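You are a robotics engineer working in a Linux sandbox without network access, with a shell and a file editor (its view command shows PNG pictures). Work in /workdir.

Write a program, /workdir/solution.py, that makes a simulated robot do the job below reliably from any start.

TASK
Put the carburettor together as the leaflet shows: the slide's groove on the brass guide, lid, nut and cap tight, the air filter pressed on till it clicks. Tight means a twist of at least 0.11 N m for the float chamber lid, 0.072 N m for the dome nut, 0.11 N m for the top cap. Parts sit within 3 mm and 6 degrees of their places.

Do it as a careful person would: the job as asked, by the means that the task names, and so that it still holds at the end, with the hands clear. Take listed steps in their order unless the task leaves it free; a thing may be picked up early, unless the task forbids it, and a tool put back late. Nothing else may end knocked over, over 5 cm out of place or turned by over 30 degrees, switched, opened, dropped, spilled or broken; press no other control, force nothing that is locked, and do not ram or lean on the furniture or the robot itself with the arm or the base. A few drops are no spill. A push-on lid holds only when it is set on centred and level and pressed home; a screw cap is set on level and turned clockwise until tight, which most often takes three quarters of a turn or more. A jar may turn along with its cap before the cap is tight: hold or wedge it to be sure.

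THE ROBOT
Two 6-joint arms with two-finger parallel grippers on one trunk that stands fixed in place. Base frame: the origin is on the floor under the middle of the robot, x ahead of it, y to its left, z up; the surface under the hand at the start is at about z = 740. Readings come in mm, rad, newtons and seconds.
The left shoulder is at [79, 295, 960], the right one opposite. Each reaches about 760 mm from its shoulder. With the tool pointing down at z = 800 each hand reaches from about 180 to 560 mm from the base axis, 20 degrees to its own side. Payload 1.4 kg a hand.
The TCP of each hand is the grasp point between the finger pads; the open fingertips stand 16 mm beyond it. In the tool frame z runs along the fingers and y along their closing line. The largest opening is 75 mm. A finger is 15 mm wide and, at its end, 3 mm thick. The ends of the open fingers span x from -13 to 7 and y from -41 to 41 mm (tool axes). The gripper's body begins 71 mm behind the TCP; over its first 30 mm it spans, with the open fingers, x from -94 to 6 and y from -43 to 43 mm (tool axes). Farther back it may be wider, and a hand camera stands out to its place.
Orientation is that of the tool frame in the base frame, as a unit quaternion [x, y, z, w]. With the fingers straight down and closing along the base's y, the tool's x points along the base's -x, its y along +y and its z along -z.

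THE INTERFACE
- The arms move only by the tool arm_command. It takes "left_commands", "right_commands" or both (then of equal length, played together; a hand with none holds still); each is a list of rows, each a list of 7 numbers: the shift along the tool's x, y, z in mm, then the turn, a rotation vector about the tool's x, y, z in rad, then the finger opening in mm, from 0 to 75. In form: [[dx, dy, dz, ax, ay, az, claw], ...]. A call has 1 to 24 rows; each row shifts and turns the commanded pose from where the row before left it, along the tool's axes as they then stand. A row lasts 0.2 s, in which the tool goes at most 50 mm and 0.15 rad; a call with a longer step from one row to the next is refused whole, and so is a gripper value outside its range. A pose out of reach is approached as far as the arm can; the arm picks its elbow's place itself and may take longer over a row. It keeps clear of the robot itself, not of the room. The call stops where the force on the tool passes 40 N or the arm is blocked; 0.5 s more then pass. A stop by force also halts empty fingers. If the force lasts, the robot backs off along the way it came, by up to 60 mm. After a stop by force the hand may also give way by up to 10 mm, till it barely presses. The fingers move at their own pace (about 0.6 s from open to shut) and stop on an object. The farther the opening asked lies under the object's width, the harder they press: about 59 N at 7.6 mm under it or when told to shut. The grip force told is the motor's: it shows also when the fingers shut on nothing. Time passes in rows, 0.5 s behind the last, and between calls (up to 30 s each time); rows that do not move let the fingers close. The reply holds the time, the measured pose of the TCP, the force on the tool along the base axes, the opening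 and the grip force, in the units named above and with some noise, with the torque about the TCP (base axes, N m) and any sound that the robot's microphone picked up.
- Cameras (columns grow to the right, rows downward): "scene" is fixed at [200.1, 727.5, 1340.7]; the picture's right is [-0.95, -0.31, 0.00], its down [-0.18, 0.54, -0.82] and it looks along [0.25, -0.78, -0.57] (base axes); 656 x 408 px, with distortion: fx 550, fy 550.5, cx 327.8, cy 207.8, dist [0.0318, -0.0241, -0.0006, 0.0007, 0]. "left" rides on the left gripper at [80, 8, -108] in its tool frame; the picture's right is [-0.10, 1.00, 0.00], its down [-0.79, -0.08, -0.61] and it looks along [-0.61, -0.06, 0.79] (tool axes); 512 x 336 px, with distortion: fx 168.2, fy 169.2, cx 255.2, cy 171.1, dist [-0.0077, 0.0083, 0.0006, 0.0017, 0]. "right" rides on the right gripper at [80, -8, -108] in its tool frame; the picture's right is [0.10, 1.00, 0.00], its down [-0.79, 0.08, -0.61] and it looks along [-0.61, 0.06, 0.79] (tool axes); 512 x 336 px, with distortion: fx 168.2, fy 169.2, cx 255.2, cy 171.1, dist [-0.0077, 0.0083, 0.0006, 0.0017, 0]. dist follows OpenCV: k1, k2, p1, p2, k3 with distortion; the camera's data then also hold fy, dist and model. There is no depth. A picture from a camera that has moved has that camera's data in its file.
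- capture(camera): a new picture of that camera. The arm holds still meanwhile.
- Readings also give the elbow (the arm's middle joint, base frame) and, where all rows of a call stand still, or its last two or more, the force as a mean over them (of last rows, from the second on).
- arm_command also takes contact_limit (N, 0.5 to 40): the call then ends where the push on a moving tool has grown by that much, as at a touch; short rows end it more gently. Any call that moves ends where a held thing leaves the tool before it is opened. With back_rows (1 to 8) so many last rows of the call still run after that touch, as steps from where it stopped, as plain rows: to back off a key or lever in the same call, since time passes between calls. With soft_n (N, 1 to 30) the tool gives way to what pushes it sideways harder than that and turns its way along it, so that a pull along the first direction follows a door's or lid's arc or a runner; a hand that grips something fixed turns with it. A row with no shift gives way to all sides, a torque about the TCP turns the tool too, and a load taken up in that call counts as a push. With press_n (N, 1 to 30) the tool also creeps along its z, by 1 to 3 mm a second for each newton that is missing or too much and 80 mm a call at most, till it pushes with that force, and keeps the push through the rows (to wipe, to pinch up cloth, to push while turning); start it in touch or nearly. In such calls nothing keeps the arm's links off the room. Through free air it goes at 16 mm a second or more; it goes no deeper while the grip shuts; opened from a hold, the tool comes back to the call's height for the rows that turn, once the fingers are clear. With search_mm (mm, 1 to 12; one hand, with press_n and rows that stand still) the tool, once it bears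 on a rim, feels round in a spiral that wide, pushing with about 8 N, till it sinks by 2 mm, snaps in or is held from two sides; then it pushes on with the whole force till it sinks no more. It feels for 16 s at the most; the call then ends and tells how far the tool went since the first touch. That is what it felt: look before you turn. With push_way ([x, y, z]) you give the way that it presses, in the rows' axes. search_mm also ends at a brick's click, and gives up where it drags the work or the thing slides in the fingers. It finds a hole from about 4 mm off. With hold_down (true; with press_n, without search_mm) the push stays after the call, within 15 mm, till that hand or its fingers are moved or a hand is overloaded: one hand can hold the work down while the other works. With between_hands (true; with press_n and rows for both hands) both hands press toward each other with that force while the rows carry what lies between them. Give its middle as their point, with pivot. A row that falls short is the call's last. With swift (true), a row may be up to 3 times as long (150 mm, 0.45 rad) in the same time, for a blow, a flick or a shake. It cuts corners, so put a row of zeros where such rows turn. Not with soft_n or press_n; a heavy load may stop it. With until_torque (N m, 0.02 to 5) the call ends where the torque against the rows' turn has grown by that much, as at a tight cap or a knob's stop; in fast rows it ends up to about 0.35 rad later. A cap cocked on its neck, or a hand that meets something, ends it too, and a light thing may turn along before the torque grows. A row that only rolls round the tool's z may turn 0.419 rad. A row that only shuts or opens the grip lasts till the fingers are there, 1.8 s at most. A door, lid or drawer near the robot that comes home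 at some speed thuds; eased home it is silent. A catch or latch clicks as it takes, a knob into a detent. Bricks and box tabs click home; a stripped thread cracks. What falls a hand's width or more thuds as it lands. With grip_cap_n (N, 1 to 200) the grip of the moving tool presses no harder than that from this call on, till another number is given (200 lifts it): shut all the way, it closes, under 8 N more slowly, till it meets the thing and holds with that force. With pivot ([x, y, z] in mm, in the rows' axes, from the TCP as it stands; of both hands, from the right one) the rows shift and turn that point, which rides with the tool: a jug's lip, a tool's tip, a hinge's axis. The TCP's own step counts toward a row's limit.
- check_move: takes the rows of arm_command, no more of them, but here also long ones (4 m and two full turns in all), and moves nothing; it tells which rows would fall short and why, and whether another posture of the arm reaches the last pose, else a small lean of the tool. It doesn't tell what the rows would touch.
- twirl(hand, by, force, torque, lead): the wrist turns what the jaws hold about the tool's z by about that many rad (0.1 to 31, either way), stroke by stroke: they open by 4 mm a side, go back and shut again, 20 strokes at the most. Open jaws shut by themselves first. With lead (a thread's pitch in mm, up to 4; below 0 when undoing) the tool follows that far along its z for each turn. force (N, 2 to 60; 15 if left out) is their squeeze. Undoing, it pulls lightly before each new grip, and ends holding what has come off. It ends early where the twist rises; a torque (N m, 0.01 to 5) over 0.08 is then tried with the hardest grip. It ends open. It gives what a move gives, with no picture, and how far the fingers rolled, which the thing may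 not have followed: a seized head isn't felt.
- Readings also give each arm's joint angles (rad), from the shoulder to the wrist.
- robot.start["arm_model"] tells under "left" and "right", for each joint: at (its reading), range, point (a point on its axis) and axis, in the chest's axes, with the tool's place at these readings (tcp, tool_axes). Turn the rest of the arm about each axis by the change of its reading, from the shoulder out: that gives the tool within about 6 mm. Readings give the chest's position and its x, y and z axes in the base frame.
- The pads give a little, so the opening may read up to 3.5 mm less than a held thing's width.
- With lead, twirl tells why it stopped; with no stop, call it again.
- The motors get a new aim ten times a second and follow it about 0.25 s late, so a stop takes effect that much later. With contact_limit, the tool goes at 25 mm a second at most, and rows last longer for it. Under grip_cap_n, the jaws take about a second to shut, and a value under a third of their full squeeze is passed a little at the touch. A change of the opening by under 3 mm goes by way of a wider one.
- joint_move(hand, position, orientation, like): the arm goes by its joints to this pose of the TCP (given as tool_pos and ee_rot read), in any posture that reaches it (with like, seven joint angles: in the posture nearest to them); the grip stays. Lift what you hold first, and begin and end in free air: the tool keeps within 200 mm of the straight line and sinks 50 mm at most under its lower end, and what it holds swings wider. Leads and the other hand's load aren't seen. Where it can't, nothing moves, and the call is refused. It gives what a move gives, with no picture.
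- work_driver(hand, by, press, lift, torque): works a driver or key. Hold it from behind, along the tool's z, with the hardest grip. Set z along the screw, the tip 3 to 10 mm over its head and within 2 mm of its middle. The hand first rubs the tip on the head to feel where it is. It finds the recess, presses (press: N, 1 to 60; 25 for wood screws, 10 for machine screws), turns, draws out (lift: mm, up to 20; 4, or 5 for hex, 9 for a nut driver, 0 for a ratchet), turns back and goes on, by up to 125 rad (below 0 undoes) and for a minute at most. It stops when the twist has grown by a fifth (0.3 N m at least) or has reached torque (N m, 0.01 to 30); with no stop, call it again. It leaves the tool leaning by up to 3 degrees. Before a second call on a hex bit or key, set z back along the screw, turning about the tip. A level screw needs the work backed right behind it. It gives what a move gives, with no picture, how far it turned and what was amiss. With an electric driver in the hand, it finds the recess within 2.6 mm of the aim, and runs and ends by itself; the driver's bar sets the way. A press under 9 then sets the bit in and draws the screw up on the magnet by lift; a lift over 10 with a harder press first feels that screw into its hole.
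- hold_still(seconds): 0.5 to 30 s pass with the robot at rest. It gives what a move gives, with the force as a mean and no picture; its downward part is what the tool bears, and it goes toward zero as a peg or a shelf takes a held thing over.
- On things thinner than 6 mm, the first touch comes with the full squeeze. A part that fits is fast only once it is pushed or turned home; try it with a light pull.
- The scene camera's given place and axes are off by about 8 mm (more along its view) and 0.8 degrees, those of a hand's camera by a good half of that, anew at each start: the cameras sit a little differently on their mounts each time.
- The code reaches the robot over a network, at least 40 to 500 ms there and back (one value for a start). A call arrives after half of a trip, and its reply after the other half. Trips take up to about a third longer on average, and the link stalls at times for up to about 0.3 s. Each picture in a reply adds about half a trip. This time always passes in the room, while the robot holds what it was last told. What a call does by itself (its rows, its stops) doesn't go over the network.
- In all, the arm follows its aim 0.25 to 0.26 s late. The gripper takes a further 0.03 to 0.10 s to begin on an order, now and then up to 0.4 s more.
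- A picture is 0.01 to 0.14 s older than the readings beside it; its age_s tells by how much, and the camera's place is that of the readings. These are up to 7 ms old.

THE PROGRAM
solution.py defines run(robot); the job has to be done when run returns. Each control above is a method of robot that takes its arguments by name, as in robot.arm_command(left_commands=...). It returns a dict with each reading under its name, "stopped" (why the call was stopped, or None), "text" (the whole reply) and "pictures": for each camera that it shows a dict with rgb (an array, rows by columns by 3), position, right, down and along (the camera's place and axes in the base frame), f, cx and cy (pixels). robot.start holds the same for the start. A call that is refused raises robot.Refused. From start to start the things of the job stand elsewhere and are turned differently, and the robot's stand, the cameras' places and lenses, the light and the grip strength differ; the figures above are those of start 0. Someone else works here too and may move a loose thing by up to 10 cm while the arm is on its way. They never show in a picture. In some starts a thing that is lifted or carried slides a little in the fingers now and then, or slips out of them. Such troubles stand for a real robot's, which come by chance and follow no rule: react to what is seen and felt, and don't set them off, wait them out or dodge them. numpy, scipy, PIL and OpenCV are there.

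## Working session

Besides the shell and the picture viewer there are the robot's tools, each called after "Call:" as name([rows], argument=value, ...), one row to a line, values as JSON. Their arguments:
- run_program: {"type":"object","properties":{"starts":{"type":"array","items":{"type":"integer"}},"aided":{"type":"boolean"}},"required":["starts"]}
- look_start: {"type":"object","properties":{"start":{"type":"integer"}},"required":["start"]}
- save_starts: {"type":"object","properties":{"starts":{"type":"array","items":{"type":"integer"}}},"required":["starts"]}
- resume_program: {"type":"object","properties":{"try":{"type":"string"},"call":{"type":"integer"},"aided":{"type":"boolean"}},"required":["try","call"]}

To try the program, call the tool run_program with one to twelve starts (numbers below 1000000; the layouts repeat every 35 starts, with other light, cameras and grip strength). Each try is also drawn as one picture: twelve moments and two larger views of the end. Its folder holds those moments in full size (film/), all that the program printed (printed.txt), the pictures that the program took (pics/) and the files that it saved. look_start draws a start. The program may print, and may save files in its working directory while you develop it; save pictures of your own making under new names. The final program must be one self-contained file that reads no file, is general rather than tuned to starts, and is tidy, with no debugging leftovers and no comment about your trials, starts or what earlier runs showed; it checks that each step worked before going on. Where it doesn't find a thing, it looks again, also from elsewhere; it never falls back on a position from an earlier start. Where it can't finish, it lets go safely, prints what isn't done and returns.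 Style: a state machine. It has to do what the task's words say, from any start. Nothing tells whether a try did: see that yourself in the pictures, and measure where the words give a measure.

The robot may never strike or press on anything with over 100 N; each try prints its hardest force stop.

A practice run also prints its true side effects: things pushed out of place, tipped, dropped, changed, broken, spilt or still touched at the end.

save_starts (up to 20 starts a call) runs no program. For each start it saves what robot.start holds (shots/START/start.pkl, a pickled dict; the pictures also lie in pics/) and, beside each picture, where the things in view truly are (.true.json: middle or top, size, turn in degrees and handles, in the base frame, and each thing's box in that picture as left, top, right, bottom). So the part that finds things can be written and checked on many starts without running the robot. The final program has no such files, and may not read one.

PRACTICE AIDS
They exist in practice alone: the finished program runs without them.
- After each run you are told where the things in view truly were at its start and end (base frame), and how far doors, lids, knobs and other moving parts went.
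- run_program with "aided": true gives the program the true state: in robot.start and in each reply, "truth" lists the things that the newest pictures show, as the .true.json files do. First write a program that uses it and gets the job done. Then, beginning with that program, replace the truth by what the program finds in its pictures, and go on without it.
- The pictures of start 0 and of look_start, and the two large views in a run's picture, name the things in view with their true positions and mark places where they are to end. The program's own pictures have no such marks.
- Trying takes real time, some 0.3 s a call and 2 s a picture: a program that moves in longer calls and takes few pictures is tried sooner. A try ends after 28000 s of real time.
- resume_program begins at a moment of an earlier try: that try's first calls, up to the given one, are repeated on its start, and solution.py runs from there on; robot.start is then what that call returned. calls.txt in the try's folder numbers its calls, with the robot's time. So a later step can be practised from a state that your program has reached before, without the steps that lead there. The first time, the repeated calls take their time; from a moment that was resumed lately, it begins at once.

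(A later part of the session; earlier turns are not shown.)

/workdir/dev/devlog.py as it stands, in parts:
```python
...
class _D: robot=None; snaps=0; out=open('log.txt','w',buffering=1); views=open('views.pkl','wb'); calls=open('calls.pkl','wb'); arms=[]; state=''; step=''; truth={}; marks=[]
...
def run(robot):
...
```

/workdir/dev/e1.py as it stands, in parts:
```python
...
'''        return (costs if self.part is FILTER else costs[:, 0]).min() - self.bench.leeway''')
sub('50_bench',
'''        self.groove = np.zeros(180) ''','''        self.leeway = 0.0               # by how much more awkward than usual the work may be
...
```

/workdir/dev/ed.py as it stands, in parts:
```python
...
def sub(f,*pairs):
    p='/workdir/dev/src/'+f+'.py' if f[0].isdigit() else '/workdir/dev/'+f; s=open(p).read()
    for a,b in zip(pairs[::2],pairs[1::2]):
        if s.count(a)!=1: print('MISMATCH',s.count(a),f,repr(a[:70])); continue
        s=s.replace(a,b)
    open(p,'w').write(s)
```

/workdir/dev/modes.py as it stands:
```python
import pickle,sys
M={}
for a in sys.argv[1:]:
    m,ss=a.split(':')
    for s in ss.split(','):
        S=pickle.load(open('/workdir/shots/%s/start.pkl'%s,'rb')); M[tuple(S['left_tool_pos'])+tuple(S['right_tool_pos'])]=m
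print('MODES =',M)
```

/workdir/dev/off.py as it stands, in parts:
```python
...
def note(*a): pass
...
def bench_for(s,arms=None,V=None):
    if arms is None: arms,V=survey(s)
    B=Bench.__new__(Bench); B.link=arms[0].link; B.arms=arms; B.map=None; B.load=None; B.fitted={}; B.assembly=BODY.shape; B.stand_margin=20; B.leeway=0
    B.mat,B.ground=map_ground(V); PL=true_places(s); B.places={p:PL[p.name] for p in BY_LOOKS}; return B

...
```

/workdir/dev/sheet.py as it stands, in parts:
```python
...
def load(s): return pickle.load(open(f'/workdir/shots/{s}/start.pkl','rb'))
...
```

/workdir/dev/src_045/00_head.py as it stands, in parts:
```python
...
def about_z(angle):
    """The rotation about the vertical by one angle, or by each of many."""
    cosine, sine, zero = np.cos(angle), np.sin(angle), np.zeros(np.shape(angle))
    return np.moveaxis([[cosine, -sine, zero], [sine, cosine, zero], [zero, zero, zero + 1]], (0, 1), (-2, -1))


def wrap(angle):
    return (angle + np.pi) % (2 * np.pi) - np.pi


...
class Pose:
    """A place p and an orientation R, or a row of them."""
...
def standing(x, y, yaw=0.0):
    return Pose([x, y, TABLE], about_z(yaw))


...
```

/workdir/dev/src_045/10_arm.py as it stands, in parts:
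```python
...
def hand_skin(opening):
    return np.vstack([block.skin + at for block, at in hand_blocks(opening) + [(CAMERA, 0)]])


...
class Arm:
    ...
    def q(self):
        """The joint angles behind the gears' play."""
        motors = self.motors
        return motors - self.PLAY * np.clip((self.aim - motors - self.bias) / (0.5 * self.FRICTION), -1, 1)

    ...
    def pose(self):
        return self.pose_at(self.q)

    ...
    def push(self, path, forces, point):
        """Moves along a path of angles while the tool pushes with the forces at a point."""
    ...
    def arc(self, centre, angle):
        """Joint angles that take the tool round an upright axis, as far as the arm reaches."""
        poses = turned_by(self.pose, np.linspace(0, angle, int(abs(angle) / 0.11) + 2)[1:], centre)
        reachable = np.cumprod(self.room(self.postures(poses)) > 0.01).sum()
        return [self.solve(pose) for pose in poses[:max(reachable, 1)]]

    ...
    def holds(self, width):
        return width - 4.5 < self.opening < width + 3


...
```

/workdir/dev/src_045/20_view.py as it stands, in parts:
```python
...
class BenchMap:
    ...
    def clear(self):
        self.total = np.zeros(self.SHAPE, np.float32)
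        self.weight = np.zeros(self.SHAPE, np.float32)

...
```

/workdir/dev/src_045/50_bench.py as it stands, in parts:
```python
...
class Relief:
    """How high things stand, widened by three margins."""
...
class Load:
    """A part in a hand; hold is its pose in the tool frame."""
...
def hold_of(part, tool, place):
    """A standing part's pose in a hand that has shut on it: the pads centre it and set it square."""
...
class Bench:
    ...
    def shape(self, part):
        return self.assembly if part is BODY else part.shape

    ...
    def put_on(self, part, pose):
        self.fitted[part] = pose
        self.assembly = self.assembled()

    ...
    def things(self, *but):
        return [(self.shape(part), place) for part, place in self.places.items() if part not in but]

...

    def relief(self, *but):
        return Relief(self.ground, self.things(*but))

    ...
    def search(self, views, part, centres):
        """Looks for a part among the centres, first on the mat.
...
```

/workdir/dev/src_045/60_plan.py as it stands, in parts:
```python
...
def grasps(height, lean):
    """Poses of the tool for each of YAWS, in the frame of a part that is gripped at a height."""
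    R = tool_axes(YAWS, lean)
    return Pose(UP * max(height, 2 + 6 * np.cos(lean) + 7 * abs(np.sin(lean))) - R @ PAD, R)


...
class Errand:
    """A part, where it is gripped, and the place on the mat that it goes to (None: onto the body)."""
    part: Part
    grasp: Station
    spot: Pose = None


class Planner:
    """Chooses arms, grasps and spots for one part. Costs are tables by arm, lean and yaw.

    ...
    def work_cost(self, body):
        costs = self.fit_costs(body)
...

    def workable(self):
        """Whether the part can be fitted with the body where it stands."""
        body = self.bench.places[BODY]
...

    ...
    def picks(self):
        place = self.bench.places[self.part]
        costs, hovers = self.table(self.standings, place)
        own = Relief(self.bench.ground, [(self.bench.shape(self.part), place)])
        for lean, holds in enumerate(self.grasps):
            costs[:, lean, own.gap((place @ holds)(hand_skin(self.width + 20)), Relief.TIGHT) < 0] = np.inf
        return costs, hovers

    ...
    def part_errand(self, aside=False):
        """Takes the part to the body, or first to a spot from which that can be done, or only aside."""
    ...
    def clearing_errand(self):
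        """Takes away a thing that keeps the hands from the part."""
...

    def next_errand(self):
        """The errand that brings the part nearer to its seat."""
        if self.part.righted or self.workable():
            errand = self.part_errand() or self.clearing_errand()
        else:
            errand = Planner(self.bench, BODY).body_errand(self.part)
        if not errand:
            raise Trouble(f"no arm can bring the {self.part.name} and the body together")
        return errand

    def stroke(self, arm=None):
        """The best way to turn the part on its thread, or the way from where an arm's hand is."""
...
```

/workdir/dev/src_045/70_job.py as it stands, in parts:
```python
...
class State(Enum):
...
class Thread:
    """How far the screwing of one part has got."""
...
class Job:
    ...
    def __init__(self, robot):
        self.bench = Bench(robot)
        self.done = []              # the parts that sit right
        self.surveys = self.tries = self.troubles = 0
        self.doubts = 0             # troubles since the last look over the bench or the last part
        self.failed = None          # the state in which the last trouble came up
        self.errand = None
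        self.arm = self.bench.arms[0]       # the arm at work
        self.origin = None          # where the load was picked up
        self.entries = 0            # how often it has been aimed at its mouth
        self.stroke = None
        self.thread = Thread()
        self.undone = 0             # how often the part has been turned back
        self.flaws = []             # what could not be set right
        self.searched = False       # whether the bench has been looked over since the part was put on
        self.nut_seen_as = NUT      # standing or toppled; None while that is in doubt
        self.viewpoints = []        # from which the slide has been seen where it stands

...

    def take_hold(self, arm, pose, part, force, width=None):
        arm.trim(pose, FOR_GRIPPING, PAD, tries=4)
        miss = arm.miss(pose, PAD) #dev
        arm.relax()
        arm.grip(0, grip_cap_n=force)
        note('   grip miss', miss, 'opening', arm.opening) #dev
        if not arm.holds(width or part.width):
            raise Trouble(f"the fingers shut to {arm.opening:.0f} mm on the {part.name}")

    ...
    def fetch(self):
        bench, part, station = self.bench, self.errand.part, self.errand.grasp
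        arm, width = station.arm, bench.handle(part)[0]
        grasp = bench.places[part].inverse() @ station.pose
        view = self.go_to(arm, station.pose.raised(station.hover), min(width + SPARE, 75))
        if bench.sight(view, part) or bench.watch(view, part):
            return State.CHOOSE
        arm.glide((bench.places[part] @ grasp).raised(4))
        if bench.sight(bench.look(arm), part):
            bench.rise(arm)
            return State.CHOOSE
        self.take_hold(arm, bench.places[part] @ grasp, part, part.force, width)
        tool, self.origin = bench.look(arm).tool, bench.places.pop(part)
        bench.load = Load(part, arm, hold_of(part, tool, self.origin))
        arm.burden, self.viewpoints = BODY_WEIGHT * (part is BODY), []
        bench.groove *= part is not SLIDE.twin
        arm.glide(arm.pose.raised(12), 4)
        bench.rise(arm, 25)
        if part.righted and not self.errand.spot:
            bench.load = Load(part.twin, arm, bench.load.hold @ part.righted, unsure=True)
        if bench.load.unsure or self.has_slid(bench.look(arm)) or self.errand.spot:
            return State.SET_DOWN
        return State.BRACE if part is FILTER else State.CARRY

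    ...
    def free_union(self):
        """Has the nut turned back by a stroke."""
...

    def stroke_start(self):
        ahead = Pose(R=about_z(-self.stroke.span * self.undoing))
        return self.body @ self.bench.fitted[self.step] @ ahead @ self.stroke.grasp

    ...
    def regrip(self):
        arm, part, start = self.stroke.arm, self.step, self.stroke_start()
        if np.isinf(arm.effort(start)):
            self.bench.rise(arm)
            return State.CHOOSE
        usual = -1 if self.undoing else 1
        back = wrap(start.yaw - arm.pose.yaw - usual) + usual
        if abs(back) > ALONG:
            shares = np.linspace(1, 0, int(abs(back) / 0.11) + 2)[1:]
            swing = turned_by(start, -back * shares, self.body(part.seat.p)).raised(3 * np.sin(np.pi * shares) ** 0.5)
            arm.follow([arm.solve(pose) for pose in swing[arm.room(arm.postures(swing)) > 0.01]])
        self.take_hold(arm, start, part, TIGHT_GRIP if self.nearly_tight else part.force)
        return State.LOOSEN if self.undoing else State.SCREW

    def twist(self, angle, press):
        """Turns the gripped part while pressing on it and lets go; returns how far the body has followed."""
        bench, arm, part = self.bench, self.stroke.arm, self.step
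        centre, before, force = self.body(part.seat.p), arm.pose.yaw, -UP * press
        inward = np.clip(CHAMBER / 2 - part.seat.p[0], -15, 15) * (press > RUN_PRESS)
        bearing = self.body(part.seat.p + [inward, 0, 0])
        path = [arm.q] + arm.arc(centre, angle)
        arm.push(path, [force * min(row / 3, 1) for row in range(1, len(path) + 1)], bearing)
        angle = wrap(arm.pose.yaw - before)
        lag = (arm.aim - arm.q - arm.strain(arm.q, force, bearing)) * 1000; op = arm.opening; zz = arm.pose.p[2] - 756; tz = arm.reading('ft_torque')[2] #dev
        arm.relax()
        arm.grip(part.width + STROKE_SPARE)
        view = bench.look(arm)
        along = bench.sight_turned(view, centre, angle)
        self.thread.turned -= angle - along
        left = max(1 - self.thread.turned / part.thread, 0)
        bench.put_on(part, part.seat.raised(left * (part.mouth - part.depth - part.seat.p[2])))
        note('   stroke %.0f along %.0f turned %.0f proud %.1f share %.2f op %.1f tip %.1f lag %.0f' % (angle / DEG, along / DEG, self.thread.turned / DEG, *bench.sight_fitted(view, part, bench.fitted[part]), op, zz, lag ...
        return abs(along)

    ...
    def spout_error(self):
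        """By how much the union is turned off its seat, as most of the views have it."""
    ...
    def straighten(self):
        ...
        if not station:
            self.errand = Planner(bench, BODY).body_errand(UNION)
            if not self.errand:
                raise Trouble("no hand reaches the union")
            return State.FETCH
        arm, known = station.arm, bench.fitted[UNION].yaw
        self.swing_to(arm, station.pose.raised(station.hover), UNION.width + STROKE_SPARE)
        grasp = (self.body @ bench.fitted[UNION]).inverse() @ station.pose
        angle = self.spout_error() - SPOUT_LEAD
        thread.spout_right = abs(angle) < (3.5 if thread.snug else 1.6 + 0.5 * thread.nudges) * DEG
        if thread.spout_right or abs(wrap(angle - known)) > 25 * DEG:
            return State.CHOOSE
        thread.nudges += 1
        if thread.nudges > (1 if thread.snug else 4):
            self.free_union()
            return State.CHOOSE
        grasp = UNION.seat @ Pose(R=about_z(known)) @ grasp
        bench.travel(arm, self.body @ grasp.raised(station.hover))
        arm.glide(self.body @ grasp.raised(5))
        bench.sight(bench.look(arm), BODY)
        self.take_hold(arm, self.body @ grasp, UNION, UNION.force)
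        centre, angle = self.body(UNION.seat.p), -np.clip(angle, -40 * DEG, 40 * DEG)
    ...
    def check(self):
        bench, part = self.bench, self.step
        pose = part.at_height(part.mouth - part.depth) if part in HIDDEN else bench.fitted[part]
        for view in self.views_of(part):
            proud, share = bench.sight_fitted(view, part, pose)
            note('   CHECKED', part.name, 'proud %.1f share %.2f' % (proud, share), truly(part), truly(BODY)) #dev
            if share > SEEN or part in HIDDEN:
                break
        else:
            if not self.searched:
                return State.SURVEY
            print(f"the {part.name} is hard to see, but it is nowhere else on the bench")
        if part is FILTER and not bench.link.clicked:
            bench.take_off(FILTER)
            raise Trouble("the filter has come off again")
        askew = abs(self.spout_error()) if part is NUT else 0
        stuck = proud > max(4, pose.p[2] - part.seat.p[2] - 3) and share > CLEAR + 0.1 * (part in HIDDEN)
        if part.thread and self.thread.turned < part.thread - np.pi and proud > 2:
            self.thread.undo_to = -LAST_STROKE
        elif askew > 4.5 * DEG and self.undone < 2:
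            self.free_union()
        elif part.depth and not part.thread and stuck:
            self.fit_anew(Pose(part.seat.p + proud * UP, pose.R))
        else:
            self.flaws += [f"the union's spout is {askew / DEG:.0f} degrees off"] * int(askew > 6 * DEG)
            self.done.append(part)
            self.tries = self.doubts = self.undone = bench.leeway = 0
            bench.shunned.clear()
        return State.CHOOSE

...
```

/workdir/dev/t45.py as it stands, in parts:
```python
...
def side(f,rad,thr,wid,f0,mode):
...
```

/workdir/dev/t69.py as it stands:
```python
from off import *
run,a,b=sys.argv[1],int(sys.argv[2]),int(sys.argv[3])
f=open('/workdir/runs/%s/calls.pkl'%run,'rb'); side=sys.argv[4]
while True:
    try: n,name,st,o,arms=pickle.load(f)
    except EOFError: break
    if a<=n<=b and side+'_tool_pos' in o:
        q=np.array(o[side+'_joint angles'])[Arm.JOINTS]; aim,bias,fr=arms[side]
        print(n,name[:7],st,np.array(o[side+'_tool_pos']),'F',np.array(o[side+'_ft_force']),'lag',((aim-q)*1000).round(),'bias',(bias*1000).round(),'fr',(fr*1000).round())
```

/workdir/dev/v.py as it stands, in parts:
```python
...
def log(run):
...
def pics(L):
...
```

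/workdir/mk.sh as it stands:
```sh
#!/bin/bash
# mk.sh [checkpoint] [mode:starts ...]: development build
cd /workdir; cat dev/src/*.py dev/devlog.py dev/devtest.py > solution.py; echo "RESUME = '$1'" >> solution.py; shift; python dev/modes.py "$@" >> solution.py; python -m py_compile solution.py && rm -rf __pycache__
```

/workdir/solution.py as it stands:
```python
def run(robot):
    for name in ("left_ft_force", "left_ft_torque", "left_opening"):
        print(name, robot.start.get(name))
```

```bash
cd /workdir/dev; cp final_045.py /workdir/solution.py; diff src_041/70_job.py src/70_job.py | grep -A12 -B6 "arm.push" | head -40; cat devlog.py | tail -42; grep -n "def __init__" -A34 src/10_arm.py | sed -n '/link, side/,$p' | head -40; grep -h "blocked" ../runs/04[012]*/printed.txt ../runs/03[6-9]*/printed.txt | cut -c1-80
```

```text
338c370
<             slid = look == 0 and self.has_slid(view)
---
>             slid = look == 0 and self.has_slid(view, by_stud=True)
444,445c476,477
<         path = [arm.q] * 3 + arm.arc(centre, angle)
<         arm.push(path, [force / 3, force * 2 / 3] + [force] * (len(path) - 2), bearing)
---
>         path = [arm.q] + arm.arc(centre, angle)
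>         arm.push(path, [force * min(row / 3, 1) for row in range(1, len(path) + 1)], bearing)
608c640
<         self.bench.places[self.step] = self.body @ pose
---
>         self.bench.places[self.step], self.nut_seen_as = self.body @ pose, NUT
636a669
>             bench.shunned.clear()
640a674
>         self.doubt_nut()
649c683
<         if load:
---
>         if load and not load.unsure:
    return '' if not t else 'TRUE(%s %d,%d z%d y%d t%d)'%(part.name[:3],*t['centre'][:2],t['foot_top_z'][0]-740,t['yaw'],t['tilt'])
def versus(part,pose):
    if part.righted:
        t=_D.truth.get(part.twin.name); return t and 'vs(%.0f %.0f tilt %d yaw %d mine %d)'%(*(pose.p[:2]-t['centre'][:2]),t['tilt'],t['yaw'],pose.yaw/DEG)
    t=_D.truth.get(part.name)
    if not t: return ''
    mid=pose({'body':[-21,4,38],'union':[-7,0,5.4]}.get(part.name,[0,0,part.shape.height/2]))
    d=mid-t['centre']
    return 'vs(%.1f %.1f %.1f%s%s)'%(*d,' y%.0f'%(wrap(pose.yaw-t['yaw']*DEG)/DEG) if part.keyed else '',' TILT%d'%t['tilt'] if t['tilt']>1 else '')
def _flat(P): return (P.p,P.R)
def keep(B,v):
    a=v.arm
    pickle.dump(dict(n=v.n,side=a.side,pose=_flat(v.pose),q=v.q,opening=v.opening,mount=_flat(a.mount),cast=a.cast,state=_D.state,step=_D.step,
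        places={p.name:_flat(P) for p,P in B.places.items()},fitted={p.name:_flat(P) for p,P in B.fitted.items()},
        load=B.load and (B.load.part.name,B.load.arm.side,_flat(B.load.hold)),truth=v.truth),_D.views); _D.views.flush()
_capture=Bench.capture
def _cap(self,arm):
    v=_capture(self,arm); v.n=_D.robot.n; v.truth=_D.truth; return v
Bench.capture=_cap
def snap(*a): pass
class _P(pickle.Pickler):
    def persistent_id(s,o):
        if isinstance(o,Logged): return 'robot'
        if isinstance(o,Part): return 'c:'+o.name.upper()
        if isinstance(o,type) and globals().get(o.__name__) is o and o.__module__==__name__: return 'c:'+o.__name__
class _U(pickle.Unpickler):
    def persistent_load(s,i): return _D.robot if i=='robot' else globals()[i[10:]].twin if 'TOPPLED' in i else globals()[i[2:]]
def entered(job,state):
    _D.arms=job.bench.arms; _D.state=state.name; _D.step=job.step.name if job.done!=STEPS else ''
    note(state.name,_D.step)
    if state is State.CHOOSE and job.tries==0: _D.marks.append('%s@%d'%(_D.step[:3],_D.robot.n))
    if state is State.RECOVER or state is State.CHOOSE and (job.tries==0 or job.step is FILTER if job.done!=STEPS else False):
        job.bench.link.readings=dict(job.bench.link.readings,pictures={})
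        _P(open('ck%04d.pkl'%_D.robot.n,'wb')).dump((_D.robot.n,state.name,job))
def run(robot):
    _D.robot=robot=Logged(robot)
    try:
        if RESUME:
            robot.n,name,job=_U(open(RESUME,'rb')).load(); job.bench.__dict__.setdefault('leeway',0); job.resume=State[name]; job.run()
        else: Job(robot).run()
    except Exception: traceback.print_exc(file=sys.stdout,limit=-3); traceback.print_exc(file=_D.out)
    finally: print(*_D.marks,'calls',robot.n,'pics',robot.pics,'real %.0f s'%(_time.time()-robot.t0),'cpu %.0f'%_time.process_time())
105:    def __init__(self, link, side):
106-        self.link, self.side = link, side
107-        link.arms.append(self)
108-        start = link.readings
109-        model = start["arm_model"][side]
110-        chest = Pose(start["chest position"], np.array(start["chest axes"]).T)
111-        self.zero = np.array(model["at"])[self.JOINTS]
112-        self.range = np.array(model["range"])[self.JOINTS]
113-        self.points = chest(np.array(model["point"])[self.JOINTS])
114-        self.axes = unit(np.array(model["axis"])[self.JOINTS] @ chest.R.T)
115-        axes = Rotation.from_matrix(np.array(model["tool_axes"]).T).as_matrix()
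116-        self.tool_at_zero = chest @ Pose(model["tcp"], axes)
117-        self.base = self.points[0]
118-        self.measure_links()
119-        self.seen_mount = self.tool_at_zero.inverse() @ given_pose(start["pictures"][side])
120-        self.cast = grey_of_gripper(start["pictures"][side])
121-        self.errors = np.zeros(15)          # joint offsets, the camera's step off its mount, the base's shift
122-        self.drift = Pose()                 # what the newest picture adds to the calibrated model
123-        self.aim = self.zero.copy()
124-        self.claw = 75.0
125-        self.bias = np.zeros(6)
126-        self.friction = self.FRICTION.copy()
127-        self.burden = 0.0                   # N that the hand carries
128-
129-    # -- kinematics
130-
131-    def measure_links(self):
132-        """Finds the links as complex numbers in the arm's upright plane, and which way each joint counts."""
133-        wrist = self.points[5] + self.axes[5] * (self.axes[5] @ (self.points[4] - self.points[5]))
134-        self.wrist = self.tool_at_zero.inverse()(wrist)
135-        flatten = about_z(heading(wrist - self.base)) @ [1, 0, 1j]
136-        self.links = np.diff(np.vstack([self.points[:4], wrist]), axis=0) @ flatten
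137-        self.bends_at_zero = self.bends(self.tool_at_zero)
138-        self.senses = np.sign(self.bends(self.chain(self.zero + 0.05)[0]) - self.bends_at_zero)
139-
SCREW: the arm stopped: stopped in row 10 (left hand): the arm was blocked; the 
SCREW: the arm stopped: stopped in row 9 (left hand): the arm was blocked; the c
SCREW: the arm stopped: stopped in row 9 (left hand): the arm was blocked; the c
SCREW: the arm stopped: stopped in row 7 (left hand): the arm was blocked; the c
PUSH_ON: the arm stopped: stopped in row 5 (right hand): the arm was blocked; th
PUSH_ON: the arm stopped: stopped in row 5 (left hand): the arm was blocked; the
SET_DOWN: the arm stopped: stopped in row 11 (right hand): the arm was blocked; 
SET_DOWN: the arm stopped: stopped in row 8 (right hand): the arm was blocked; t
PUSH_ON: the arm stopped: stopped in row 5 (left hand): the arm was blocked; the
PUSH_ON: the arm stopped: stopped in row 5 (left hand): the arm was blocked; the
PUSH_ON: the arm stopped: stopped in row 5 (right hand): the arm was blocked; th
PUSH_ON: the arm stopped: stopped in row 5 (left hand): the arm was blocked; the
PUSH_ON: the arm stopped: stopped in row 5 (left hand): the arm was blocked; the
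PUSH_ON: the arm stopped: stopped in row 5 (right hand): the arm was blocked; th
PUSH_ON: the arm stopped: stopped in row 5 (right hand): the arm was blocked; th
PUSH_ON: the arm stopped: stopped in row 5 (right hand): the arm was blocked; th
```

Call:
save_starts(starts=[317])

```text
shots/317: start.pkl, pics/000_scene.true.json, pics/000_right.true.json, pics/000_left.true.json
```

```bash
cd /workdir/dev; python - <<'E'
from ed import sub
# the press is there before the turn begins; a second try bears nearer to the body's middle
sub('70_job','''        inward = np.clip(CHAMBER / 2 - part.seat.p[0], -15, 15) * (press > RUN_PRESS)
''','''        most = 23 if part is LID and self.relapses else 15
        inward = np.clip(CHAMBER / 2 - part.seat.p[0], -most, most) * (press > RUN_PRESS)
''')
sub('70_job','''        path = [arm.q] + arm.arc(centre, angle)
        arm.push(path, [force * min(row / 3, 1) for row in range(1, len(path) + 1)], bearing)
''','''        path = [arm.q] * 3 + arm.arc(centre, angle)
        arm.push(path, [force / 3, force * 2 / 3] + [force] * (len(path) - 2), bearing)
''')
sub('70_job','''        self.flaws = []  ''','''        self.relapses = 0           # how often the work has gone back from the nut to the lid
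        self.flaws = []  ''')
sub('70_job','''    def stroke_start(self):
        ahead = Pose(R=about_z(-self.stroke.span * self.undoing))
''','''    def back_to_lid(self):
        """Has the lid tightened anew; it must be tighter than the nut, or it comes loose in the nut's stead."""
        del self.done[STEPS.index(LID):]
        self.thread, self.relapses = Thread(LID.thread, snug=True), self.relapses + 1

    def stroke_start(self, undoing=False):
        ahead = Pose(R=about_z(-min(self.stroke.span, LAST_STROKE + OVERRUN) * undoing))
''')
sub('70_job','arm, part, start = self.stroke.arm, self.step, self.stroke_start()','arm, part, start = self.stroke.arm, self.step, self.stroke_start(self.undoing)')
sub('70_job','''        angle = self.spout_error() - SPOUT_LEAD
''','''        angle = self.spout_error() - SPOUT_LEAD
        if self.undone and not thread.nudges and wrap(angle - known) > 25 * DEG:
            print("the lid has come loose with the nut")
            self.back_to_lid()
            return State.CHOOSE
''')
sub('70_job','''        elif askew > 4.5 * DEG and self.undone < 2:
            self.free_union()
''','''        elif askew > 4.5 * DEG and self.relapses < 2:
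            print(f"the union's spout has turned by {askew / DEG:.0f} degrees with the nut")
            self.back_to_lid()
''')
sub('70_job','''            bench.shunned.clear()
''','''            bench.shunned.clear()
            if part is UNION and NUT in bench.fitted:
                self.thread = Thread(NUT.thread, snug=True, spout_right=True)
                if self.relapses < 3:
                    self.free_union()
''')
# a part that lies where no grasp fits is first taken away by any grasp
sub('60_plan','''    spot: Pose = None


class Planner:''','''    spot: Pose = None
    makeshift: bool = False     # whether the part is taken in any way that the fingers get round it


class Planner:''')
sub('60_plan','''    def next_errand(self):''','''    def rescue_errand(self):
        """Takes a part out of a corner: the fingers may come nearer to the leaflet and take it from any side."""
        planner = Planner(self.bench, self.part)
        planner.relief = self.bench.relief(self.part, sunk=30)
        if self.part.righted:
            planner.yaw_costs = 3 * np.abs(np.sin(YAWS))
        errand = planner.part_errand(aside=True)
        return errand and Errand(errand.part, errand.grasp, errand.spot, makeshift=bool(self.part.righted))

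    def next_errand(self):''')
sub('60_plan','errand = self.part_errand() or self.clearing_errand()','errand = self.part_errand() or self.clearing_errand() or self.rescue_errand()')
sub('60_plan','own = Relief(self.bench.ground, [(self.bench.shape(self.part), place)])','own = Relief(np.full_like(self.bench.ground, TABLE), [(self.bench.shape(self.part), place)])')
sub('50_bench','''    def relief(self, *but):
        return Relief(self.ground, self.things(*but))''','''    def relief(self, *but, sunk=0):
        return Relief(np.maximum(self.ground - sunk, TABLE), self.things(*but))''')
sub('70_job','''    def take_hold(self, arm, pose, part, force, width=None):''','''    def take_hold(self, arm, pose, part, force, width=None, any_width=False):''')
sub('70_job','''        if not arm.holds(width or part.width):''','''        if not (arm.opening > 4 if any_width else arm.holds(width or part.width)):''')
sub('70_job','''part, part.force, width)
''','''part, part.force, width, self.errand.makeshift)
''')
sub('70_job','''bench.load = Load(part, arm, hold_of(part, tool, self.origin))''','''bench.load = Load(part, arm, hold_of(part, tool, self.origin), unsure=self.errand.makeshift)''')
E
cat >> devtest.py <<'E'
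Job.relapses = 0
def midway(robot):
    import copy
    S = pickle.load(open('/workdir/shots/317/start.pkl', 'rb')); now = robot.start
    robot.start = S
    job = Job(robot); B = job.bench; B.link.readings = dict(S, **{k: v for k, v in now.items() if k != 'pictures'})
    for a in B.arms: a.aim = a.q.copy() if hasattr(a.q, 'copy') else a.q; a.claw = a.opening
    job.done = [FLOAT, LID, UNION]
    for p in (FLOAT, LID, UNION, NUT): B.put_on(p, p.seat)
    job.thread = Thread(NUT.thread - 120 * DEG, spout_right=True)
    _choose = Job.choose
    Job.choose = lambda self: State.END if NUT in self.done or _time.time() - robot.t0 > 1150 else _choose(self)
    _tw = Job.twist
    def tw(self, a, p):
        r = _tw(self, a, p); t = _D.truth
        note('   REL', {k: (t[k]['yaw'] - t['body']['yaw']) % 360 for k in ('lid', 'union', 'nut') if k in t and 'body' in t}); return r
    Job.twist = tw
    job.run()
E
sed -i 's/        if RESUME:$/        if RESUME=="mid": midway(robot)\n        elif RESUME:/' devlog.py; head -32 devlog.py; grep -n "def q(" -B1 -A6 src/10_arm.py; sed -n 236,250p src/10_arm.py; python final.py; cat > t92.py <<'E'
from off import *
B=bench_for(21); B.shunned=[]
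lid=B.places.pop(LID); B.places.pop(FLOAT)
for x in (528,536,544):
  s=''
  for yaw in range(0,360,30):
    B.places[LID.twin]=standing(x,-202,yaw*DEG)
    try: e=Planner(B,LID.twin).next_errand(); s+=' %d%s/%d'%(yaw,'m'*e.makeshift,np.arcsin(-e.grasp.pose.R[2,0]*0+np.hypot(*e.grasp.pose.R[:2,2]))/DEG)
    except Trouble: s+=' %d--'%yaw
  print(x,s)
B.places.pop(LID.twin); B.places.pop(UNION); B.places.pop(NUT)
for p in (FLOAT,LID,UNION,NUT): B.put_on(p,p.seat)
for yaw in range(0,360,45):
    B.places[BODY]=standing(400,10,yaw*DEG); pl=Planner(B,LID); print(yaw,pl.workable(),'%.1f'%pl.work_cost(B.places[BODY]),round(pl.stroke().span/DEG),end=' | ')
E
time python t92.py
```

```text
# ================================================================ development only
import pickle, time as _time, traceback, os, glob, json, sys
np.set_printoptions(precision=1, suppress=True, linewidth=200)
DEBUG = None; MOST_TROUBLES = 6
class _D: robot=None; snaps=0; out=open('log.txt','w',buffering=1); views=open('views.pkl','wb'); calls=open('calls.pkl','wb'); arms=[]; state=''; step=''; truth={}; marks=[]
class Logged:
    def __init__(s,robot): s._r=robot; s.start=robot.start; s.Refused=robot.Refused; s.t0=_time.time(); s.n=0; s.pics=0; s.time=0; s.last=robot.start; s.see(robot.start)
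    def see(s,o):
        if o.get('truth') is not None: _D.truth={t['name'].split()[-1]:t for t in o['truth']}
    def __getattr__(s,n):
        if n.startswith('__'): raise AttributeError(n)
        def f(**k):
            s.n+=1
            o=getattr(s._r,n)(**k); s.time=o.get('time',s.time); s.pics+=n=='capture'; s.see(o)
            if n=='capture': s.last=o
            pickle.dump((s.n,n,_D.state,{a:b for a,b in o.items() if a.startswith(('left_','right_','time'))},{a.side:(a.aim,a.bias,a.friction) for a in _D.arms}),_D.calls); _D.calls.flush()
            x={a:b for a,b in o.items() if not a.startswith(('left_','right_','chest','left joints','right joints')) and a not in('text','time','pictures','truth','taken','stops so far') and b}
            if x: note('   [%s]'%n,x)
            return o
        return f
def note(*a): print('%4d %5.0f'%(_D.robot.n,_D.robot.time),*a,file=_D.out)
def truly(part):
    t=_D.truth.get(part.name)
    return '' if not t else 'TRUE(%s %d,%d z%d y%d t%d)'%(part.name[:3],*t['centre'][:2],t['foot_top_z'][0]-740,t['yaw'],t['tilt'])
def versus(part,pose):
    if part.righted:
        t=_D.truth.get(part.twin.name); return t and 'vs(%.0f %.0f tilt %d yaw %d mine %d)'%(*(pose.p[:2]-t['centre'][:2]),t['tilt'],t['yaw'],pose.yaw/DEG)
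    t=_D.truth.get(part.name)
    if not t: return ''
    mid=pose({'body':[-21,4,38],'union':[-7,0,5.4]}.get(part.name,[0,0,part.shape.height/2]))
247-    @property
248:    def q(self):
249-        """The joint angles behind the gears' play."""
250-        motors = self.motors
251-        return motors - self.PLAY * np.clip((self.aim - motors - self.bias) / (0.5 * self.FRICTION), -1, 1)
252-
253-    @property
254-    def pose(self):
    def reading(self, name):
        return self.link.readings[self.side + "_" + name]

    @property
    def motors(self):
        """The joint readings, sharpened with the finer reading of the tool's place."""
        q = np.array(self.reading("joint angles"))[self.JOINTS]
        tool, J = self.jacobian(q)
        J = J[:3]
        return q + J.T @ np.linalg.solve(J @ J.T + 1e4 * np.eye(3), self.reading("tool_pos") - tool.p)

    @property
    def q(self):
        """The joint angles behind the gears' play."""
        motors = self.motors
never read: []
undefined: set()
2754 lines
528  0/35 30m/20 60m/20 90m/20 120m/20 150m/20 180/35 210m/19 240m/20 270m/20 300m/20 330m/20
536  0/35 30m/20 60m/20 90m/20 120m/20 150m/20 180/35 210m/20 240m/20 270m/20 300m/20 330m/20
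544  0m/35 30m/35 60m/35 90m/35 120m/35 150m/35 180m/35 210m/35 240m/35 270m/35 300m/35 330m/35
0 False inf 30 | 45 True 3.2 75 | 90 False inf 30 | 135 False 3.6 75 | 180 False 4.1 45 | 225 True 3.4 60 | 270 False inf 30 | 315 True 3.5 60 | 
real	0m35.972s
user	0m35.886s
sys	0m0.144s
```

```bash
cd /workdir/dev; cat > t93.py <<'E'
from off import *
B=bench_for(21); B.shunned=[]
for p in (LID,FLOAT,UNION,NUT): B.places.pop(p)
for fit in ((FLOAT,LID),(FLOAT,LID,UNION,NUT)):
  for p in fit: B.put_on(p,p.seat)
  for yaw in range(0,360,45):
    body=B.places[BODY]=standing(400,10,yaw*DEG); pl=Planner(B,LID); print(yaw,'%.1f'%pl.work_cost(B.places[BODY]),round(pl.stroke().span/DEG),end=' | ')
  print()
  tools=body@LID.seat@pl.grasps[0]; pts=tools(hand_skin(LID.width+STROKE_SPARE)); print(pl.relief.gap(pts,4).round())
E
python t93.py
```

```text
0 inf 30 | 45 3.2 75 | 90 4.4 45 | 135 3.5 75 | 180 4.1 45 | 225 3.4 60 | 270 inf 30 | 315 3.5 60 | 
[ 39.  17.  -1. -12. -20. -25. -25. -25. -25.  38.  45.  45.  45.  45.  45.  30. -25. -25. -25. -25. -18. -12.  -1.  17.]
0 inf 30 | 45 3.2 75 | 90 inf 30 | 135 3.6 75 | 180 4.1 45 | 225 3.4 60 | 270 inf 30 | 315 3.5 60 | 
[ 36.  17.  -1. -12. -20. -25. -25. -25. -25.  36.  36.  36.  36.  36.  36.  30. -25. -25. -25. -25. -18. -12.  -1.  17.]
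```

```bash
cd /workdir/dev; python - <<'E'
s=open('devtest.py').read()
s=s.replace("a.aim = a.q.copy() if hasattr(a.q, 'copy') else a.q;","a.aim = a.motors;")
s=s.replace("""    Job.choose = lambda self: State.END if NUT in self.done or _time.time() - robot.t0 > 1150 else _choose(self)
""","""    def ch(self):
        if NUT in self.done and not self.relapses: note('FORCED back'); self.back_to_lid()
        return State.END if NUT in self.done or _time.time() - robot.t0 > 1100 else _choose(self)
    Job.choose = ch
""")
open('devtest.py','w').write(s)
E
/workdir/mk.sh mid; tail -2 /workdir/solution.py; python - <<'E'
import pickle
S=pickle.load(open('/workdir/shots/317/start.pkl','rb')); print([k for k in S if not k.startswith(('left_','right_'))], list(S['pictures']))
E
```

```text
RESUME = 'mid'
MODES = {}
['stopped', 'text', 'time', 'chest position', 'chest axes', 'pictures', 'arm_model'] ['scene', 'right', 'left']
```

Call:
resume_program(try="045_start317", call=794, aided=true)

```text
start 317: the program ran to its end; ended at 1946 s after 207 calls; force stops 0; side effects: none; picture: runs/048_start317/film.png
truly, at the start (base frame, mm): carburettor body middle [424.0, 9.0, 778.0], turned -107.0 degrees; brass float middle [525.0, -129.0, 758.0], turned 70.0 degrees; fuel union middle [343.0, -94.0, 745.0], turned -90.0 degrees; throttle slide middle [482.0, 163.0, 757.0], turned -42.0 degrees; slide spring middle [244.0, -70.0, 755.0], turned -62.0 degrees; float chamber lid middle [415.0, -116.0, 757.0], turned -98.0 degrees; dome nut middle [274.0, 7.0, 748.0], turned -75.0 degrees; top cap middle [265.0, 94.0, 754.0], turned 6.0 degrees; air filter middle [329.0, 71.0, 754.0], turned 9.0 degrees; sprocket middle [475.0, 290.0, 761.0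], turned -70.0 degrees; carburettor leaflet middle [707.0, -7.0, 873.0], turned -89.0 degrees; wheel hub middle [475.0, 455.0, 768.0], turned -90.0 degrees
truly, at the end (base frame, mm): carburettor body middle [297.0, -15.0, 778.0], turned 131.0 degrees; fuel union middle [322.0, -38.0, 807.0], turned 130.0 degrees; throttle slide middle [482.0, 163.0, 757.0], turned -42.0 degrees; slide spring middle [244.0, -70.0, 755.0], turned -62.0 degrees; float chamber lid middle [317.0, -32.0, 802.0], turned 23.0 degrees; dome nut middle [317.0, -32.0, 820.0], turned -70.0 degrees; top cap middle [265.0, 94.0, 754.0], turned 6.0 degrees; air filter middle [329.0, 71.0, 754.0], turned 9.0 degrees; sprocket middle [475.0, 290.0, 761.0], turned -70.0 degrees; wheel hub middle [475.0, 455.0, 768.0], turned -90.0 degrees; carburettor leaflet middle [707.0, -7.0, 873.0], turned -89.0 degrees
the union's spout has turned by 57 degrees with the nut
Not done: the slide is not fitted; the spring is not fitted; the cap is not fitted; the filter is not fitted
nut@35 uni@110 nut@111 sli@207 calls 207 pics 56 real 641 s cpu 56
```

```bash
cd /workdir/runs/047*; grep -v "sight body\|grip miss\|search " log.txt | cut -c1-175 | head -120
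```

```text
bash: cd: /workdir/runs/047*: No such file or directory
grep: log.txt: No such file or directory
```

```bash
cd /workdir/runs/048*; grep -v "sight body\|grip miss\|search \|CHOOSE" log.txt | cut -c1-185 | head -120
```

```text
   0     0 SURVEY nut
  35  1567    groove -34 conf 0.13
  35  1567    groove -2 conf 0.30
  35  1567    groove -2 conf 0.36
  35  1567    groove -2 conf 0.50
  35  1567    groove 0 conf 0.62
  35  1567    groove -2 conf 0.73
  35  1567    groove 0 conf 0.72
  35  1567    12 views [('body', 'vs(12.2 0.6 0.0 y0)'), ('filter', 'vs(11.9 0.4 0.0)'), ('cap', 'vs(10.5 0.9 0.5)'), ('slide', 'vs(12.3 1.1 -0.5 y0)'), ('spring', 'vs(11.6 -0.6 0.0)')]
  35  1567 REACH nut
  40  1608 REGRIP nut
  46  1618 SCREW nut
  50  1624    stroke -59 along 0 turned 2119 proud 1.7 share 0.58 op 15.5 tip 71.3 lag -15 0.14 TRUE(nut 437,37 z72 y84 t0)
  50  1624    REL {'lid': 257.0, 'union': 309.0, 'nut': 228.0}
  50  1624 REGRIP nut
  53  1630 SCREW nut
  57  1637    stroke -89 along -23 turned 2185 proud 1.3 share 0.53 op 14.6 tip 76.2 lag -31 0.31 TRUE(nut 438,35 z72 y-7 t0)
  57  1637    REL {'lid': 252.0, 'union': 303.0, 'nut': 160.0}
  57  1637 CHECK nut
  58  1640    aim lost [ -0.4   0.3 -62.9  33.9   0.3   5. ]
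  60  1641    CHECKED nut proud 1.5 share 0.66 TRUE(nut 438,35 z72 y-7 t0) TRUE(bod 414,26 z0 y-167 t0)
  62  1644    spout None TRUE(uni 444,30 z61 y136 t0) TRUE(bod 414,26 z0 y-167 t0)
  64  1648    spout -57.2 TRUE(uni 444,30 z61 y136 t0) TRUE(bod 414,26 z0 y-167 t0)
  66  1654    spout -55.9 TRUE(uni 444,30 z61 y136 t0) TRUE(bod 414,26 z0 y-167 t0)
  69  1664    spout -56.4 TRUE(uni 444,30 z61 y136 t0) TRUE(bod 414,26 z0 y-167 t0)
  69  1664    errand body left lean 0 (array([290., -40.]), -165)
  69  1664 FETCH lid
  83  1689    load body [-0.2 -0.7  0. ] 0.50 vs(12.5 0.3 0.8 y-0) 
  83  1689 SET_DOWN lid
  85  1694    load body [ 0.   0.1 -0. ] 0.53 vs(12.9 0.4 0.3 y0) 
  90  1704    stood [292.4 -45.8 739.7]
  94  1708 REACH lid
 101  1730 REGRIP lid
 104  1735 SCREW lid
 108  1741    stroke -27 along -28 turned 1079 proud 0.5 share 0.66 op 40.6 tip 47.2 lag 54 0.33 TRUE(lid 321,-32 z45 y59 t0)
 108  1741    REL {'lid': 252.0, 'union': 309.0, 'nut': 163.0}
 108  1741 CHECK lid
 110  1744    CHECKED lid proud 0.7 share 0.67 TRUE(lid 321,-32 z45 y59 t0) TRUE(bod 295,-29 z0 y167 t0)
 110  1744 CHECK union
 111  1744    CHECKED union proud 3.2 share 0.26 TRUE(uni 323,-37 z61 y116 t0) TRUE(bod 295,-29 z0 y167 t0)
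 111  1744 REACH nut
 115  1753 REGRIP nut
 122  1766 LOOSEN nut
 126  1773    stroke 90 along 0 turned 2090 proud 1.7 share 0.52 op 14.6 tip 76.4 lag -26 -0.08 TRUE(nut 321,-31 z72 y60 t0)
 126  1773    REL {'lid': 252.0, 'union': 310.0, 'nut': 253.0}
 127  1776 STRAIGHTEN nut
 129  1780    spout -46.9 TRUE(uni 324,-37 z61 y117 t0) TRUE(bod 295,-29 z0 y167 t0)
 131  1784    spout -46.6 TRUE(uni 324,-37 z61 y117 t0) TRUE(bod 295,-29 z0 y167 t0)
 134  1792    spout -48.2 TRUE(uni 324,-37 z61 y117 t0) TRUE(bod 295,-29 z0 y167 t0)
 146  1814    nudged 40.0 along -0.5
 146  1814 STRAIGHTEN nut
 151  1835    spout -3.6 TRUE(uni 326,-33 z61 y162 t0) TRUE(bod 294,-30 z0 y167 t0)
 153  1840    spout -4.7 TRUE(uni 326,-33 z61 y162 t0) TRUE(bod 294,-30 z0 y167 t0)
 156  1847    spout -3.4 TRUE(uni 326,-33 z61 y162 t0) TRUE(bod 294,-30 z0 y167 t0)
 168  1867    nudged 4.9 along 0.2
 168  1867 STRAIGHTEN nut
 170  1869    spout 1.1 TRUE(uni 327,-33 z61 y166 t0) TRUE(bod 294,-30 z0 y167 t0)
 172  1874    spout 0.7 TRUE(uni 327,-33 z61 y166 t0) TRUE(bod 294,-30 z0 y167 t0)
 175  1881    spout 1.4 TRUE(uni 327,-33 z61 y166 t0) TRUE(bod 294,-30 z0 y167 t0)
 175  1881 REACH nut
 182  1902 REGRIP nut
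 188  1912 SCREW nut
 192  1917    stroke -29 along -0 turned 2119 proud 1.5 share 0.48 op 14.7 tip 75.8 lag 25 0.09 TRUE(nut 319,-31 z72 y31 t0)
 192  1917    REL {'lid': 252.0, 'union': 359.0, 'nut': 224.0}
 192  1917 REGRIP nut
 195  1922 SCREW nut
 199  1929    stroke -89 along -35 turned 2173 proud 1.4 share 0.79 op 13.2 tip 76.2 lag 44 0.22 TRUE(nut 317,-32 z72 y-70 t0)
 199  1929    REL {'lid': 252.0, 'union': 359.0, 'nut': 159.0}
 199  1929 CHECK nut
 201  1932    CHECKED nut proud 2.6 share 0.59 TRUE(nut 317,-32 z72 y-70 t0) TRUE(bod 297,-15 z0 y131 t0)
 202  1932    spout -3.5 TRUE(uni 322,-38 z61 y130 t0) TRUE(bod 297,-15 z0 y131 t0)
 204  1937    spout -2.4 TRUE(uni 322,-38 z61 y130 t0) TRUE(bod 297,-15 z0 y131 t0)
 207  1945    spout -2.2 TRUE(uni 322,-38 z61 y130 t0) TRUE(bod 297,-15 z0 y131 t0)
```

```bash
cd /workdir/runs; python - <<'E'
import glob,re,numpy as np
T=[];first=[]
for f in glob.glob('04[0234]_*/log.txt')+glob.glob('039_*/log.txt'):
    prev=''; reach=False
    for l in open(f):
        if ' REACH nut' in l: reach=True
        m=re.search(r'stroke (-?\d+) along (-?\d+) turned (-?\d+).* op ([\d.]+) tip ([\d.]+).*TRUE\(nut',l)
        if m:
            a,al,t,op,tip=map(float,m.groups()); T.append((t,op,tip,reach)); 
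            if t>1900 and tip<73.5: print(f[:12],l.strip()[:120],reach)
            reach=False
T=np.array(T); late=T[T[:,0]>1900]; print(len(late),np.percentile(late[:,2],[0,1,5,25,50,95])); r=late[late[:,3]>0]; print(len(r),np.percentile(r[:,2],[0,5,25,50,95]))
E
cd /workdir/dev; sed -n '/REACH nut/,/stroke/p' ../runs/048*/log.txt | head -9 | cut -c1-150; python t69.py 048_start317 38 52 left | cut -c1-150
```

```text
040_start48/ 471  1020    stroke -88 along -30 turned 2178 proud 1.3 share 0.69 op 13.2 tip 73.3 lag 54 0.25 TRUE(nut 323,-6 z72 y162 False
040_start54/ 581  1266    stroke -36 along -0 turned 2059 proud 0.9 share 0.41 op 12.9 tip 72.6 lag 26 0.12 TRUE(nut 445,-86 z72 y113 False
040_start54/ 623  1359    stroke -61 along -0 turned 2119 proud 1.2 share 0.60 op 14.8 tip 73.4 lag 22 0.16 TRUE(nut 445,-86 z72 y52  True
042_start51/ 640  1324    stroke -89 along -26 turned 2182 proud 1.7 share 0.49 op 14.9 tip 73.4 lag 40 0.31 TRUE(nut 401,-88 z72 y53 False
042_start243 845  1564    stroke 89 along 0 turned 2091 proud 0.3 share 0.36 op 13.0 tip 72.6 lag 22 -0.12 TRUE(nut 399,9 z72 y174 t0 True
042_start123 636  1524    stroke -89 along -40 turned 2167 proud 1.8 share 0.69 op 15.0 tip 73.1 lag 52 0.3 TRUE(nut 335,-18 z72 y4 t False
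040_start36/ 551  1247    stroke -88 along -41 turned 2167 proud 0.2 share 0.49 op 14.8 tip 72.6 lag 44 0.25 TRUE(nut 342,-34 z72 y-1 False
042_start132 545  1177    stroke -119 along -1 turned 2019 proud 2.2 share 0.64 op 13.2 tip 73.3 lag 29 0.11 TRUE(nut 330,16 z72 y157 False
039_start51/ 675  1364    stroke -87 along -58 turned 2150 proud 1.2 share 0.69 op 14.5 tip 72.9 lag 42 0.32 TRUE(nut 421,-113 z72 y- True
039_start48/ 744  1591    stroke 59 along 0 turned 2121 proud 0.0 share 0.47 op 14.7 tip 73.0 lag -31 -0.17 TRUE(nut 270,-109 z72 y-1 True
039_start36/ 690  1574    stroke 59 along -9 turned 2112 proud 1.1 share 0.71 op 13.0 tip 73.0 lag -20 -0.14 TRUE(nut 269,45 z72 y-91 True
039_start36/ 927  2144    stroke 59 along -0 turned 2121 proud 0.9 share 0.69 op 14.8 tip 69.6 lag -35 -0.15 TRUE(nut 310,-18 z72 y38 True
039_start39/ 527  1167    stroke -88 along -37 turned 2171 proud 1.1 share 0.49 op 14.6 tip 71.5 lag 48 0.27 TRUE(nut 348,-21 z72 y12 True
159 [69.6   72.138 73.09  74.7   75.7   78.21 ]
40 [69.6   72.545 73.9   74.75  77.32 ]
  35  1567 REACH nut
  38  1605    sight body [-0.5 -0.2 -0.1] 0.57 vs(11.7 0.4 0.0 y0)
  40  1608    sight body [0.3 0.  0. ] 0.55 vs(12.0 0.5 0.0 y0)
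  40  1608 REGRIP nut
  46  1618    grip miss [ 1.7 -0.4  4.5] opening 15.5
  46  1618 SCREW nut
  50  1624    sight body [-0.3  0.7  0. ] 0.47 vs(12.6 1.2 0.0 y0)
  50  1624    stroke -59 along 0 turned 2119 proud 1.7 share 0.58 op 15.5 tip 71.3 lag -15 0.14 TRUE(nut 437,37 z72 y84 t0)
 111  1744 REACH nut
39 arm_com REACH [436.2  32.5 836.2] F [0.5 0.5 4.4] lag [ 11.   5.  -1.  -2. -31.  26.] bias [  4. -19. -21.  23.  -9.  12.] fr [11. 25. 19. 25. 19. 
41 arm_com REGRIP [433.9  33.6 827.9] F [-2.5  2.3  2.4] lag [  9.  -3.   1.  -2. -31.  26.] bias [  4. -19. -20.  23.  -9.  12.] fr [11. 26. 19. 25. 
42 arm_com REGRIP [433.7  33.7 828.3] F [11.2 -5.5 -0.9] lag [  9. -50.  -4.   2. -31.  25.] bias [  4. -22. -20.  23.  -9.  12.] fr [11. 23. 19. 25. 
43 arm_com REGRIP [433.8  33.3 828.5] F [11.9 -6.6 -0.9] lag [ 11. -57.  -8.   3. -27.  28.] bias [  4. -24. -20.  23.  -9.  12.] fr [11. 26. 19. 25. 
44 arm_com REGRIP [433.8  33.1 828.7] F [ 5.3 -2.4 -1.8] lag [  9. -65.  -8.   2. -27.  26.] bias [  4. -27. -20.  23.  -9.  13.] fr [11. 29. 19. 25. 
45 arm_com REGRIP [434.1  34.9 828.3] F [-0.4 -0.4 -1. ] lag [  5. -29. -19.  21. -10.  13.] bias [  4. -30. -20.  23.  -9.  13.] fr [11. 33. 19. 25. 
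46 arm_com REGRIP [434.6  35.3 828.4] F [-4.5  1.8 -0.3] lag [  6. -29. -19.  21. -10.  13.] bias [  4. -30. -20.  23.  -9.  13.] fr [11. 33. 19. 25. 
47 arm_com SCREW [435.5  36.4 826.7] F [-11.    6.6  10. ] lag [ 10.  66. -17.   7.  27. -14.] bias [  4. -30. -20.  23.  -9.  13.] fr [11. 33. 19. 25
48 arm_com SCREW [436.4  37.3 828.5] F [ 3.5 -1.2  0.2] lag [  6. -29. -17.  21.  -8.  16.] bias [  4. -30. -20.  23.  -9.  13.] fr [11. 33. 19. 25. 1
49 arm_com SCREW [436.2  37.2 828.7] F [ 1.9 -0.8 -0.7] lag [  4. -29. -17.  21.  -8.  15.] bias [  4. -30. -20.  23.  -9.  13.] fr [11. 33. 19. 25. 1
51 arm_com REGRIP [435.6  36.4 834. ] F [11.3 -7.1 -0.1] lag [ -2. -56.  -9.   5. -27.  27.] bias [  4. -30. -20.  23.  -9.  13.] fr [11. 33. 19. 25. 
52 arm_com REGRIP [434.8  35.7 833.4] F [-1.3  0.5 -0.8] lag [  5. -27. -22.  24. -10.  15.] bias [  4. -29. -24.  25. -10.  13.] fr [11. 31. 18. 24. 
```

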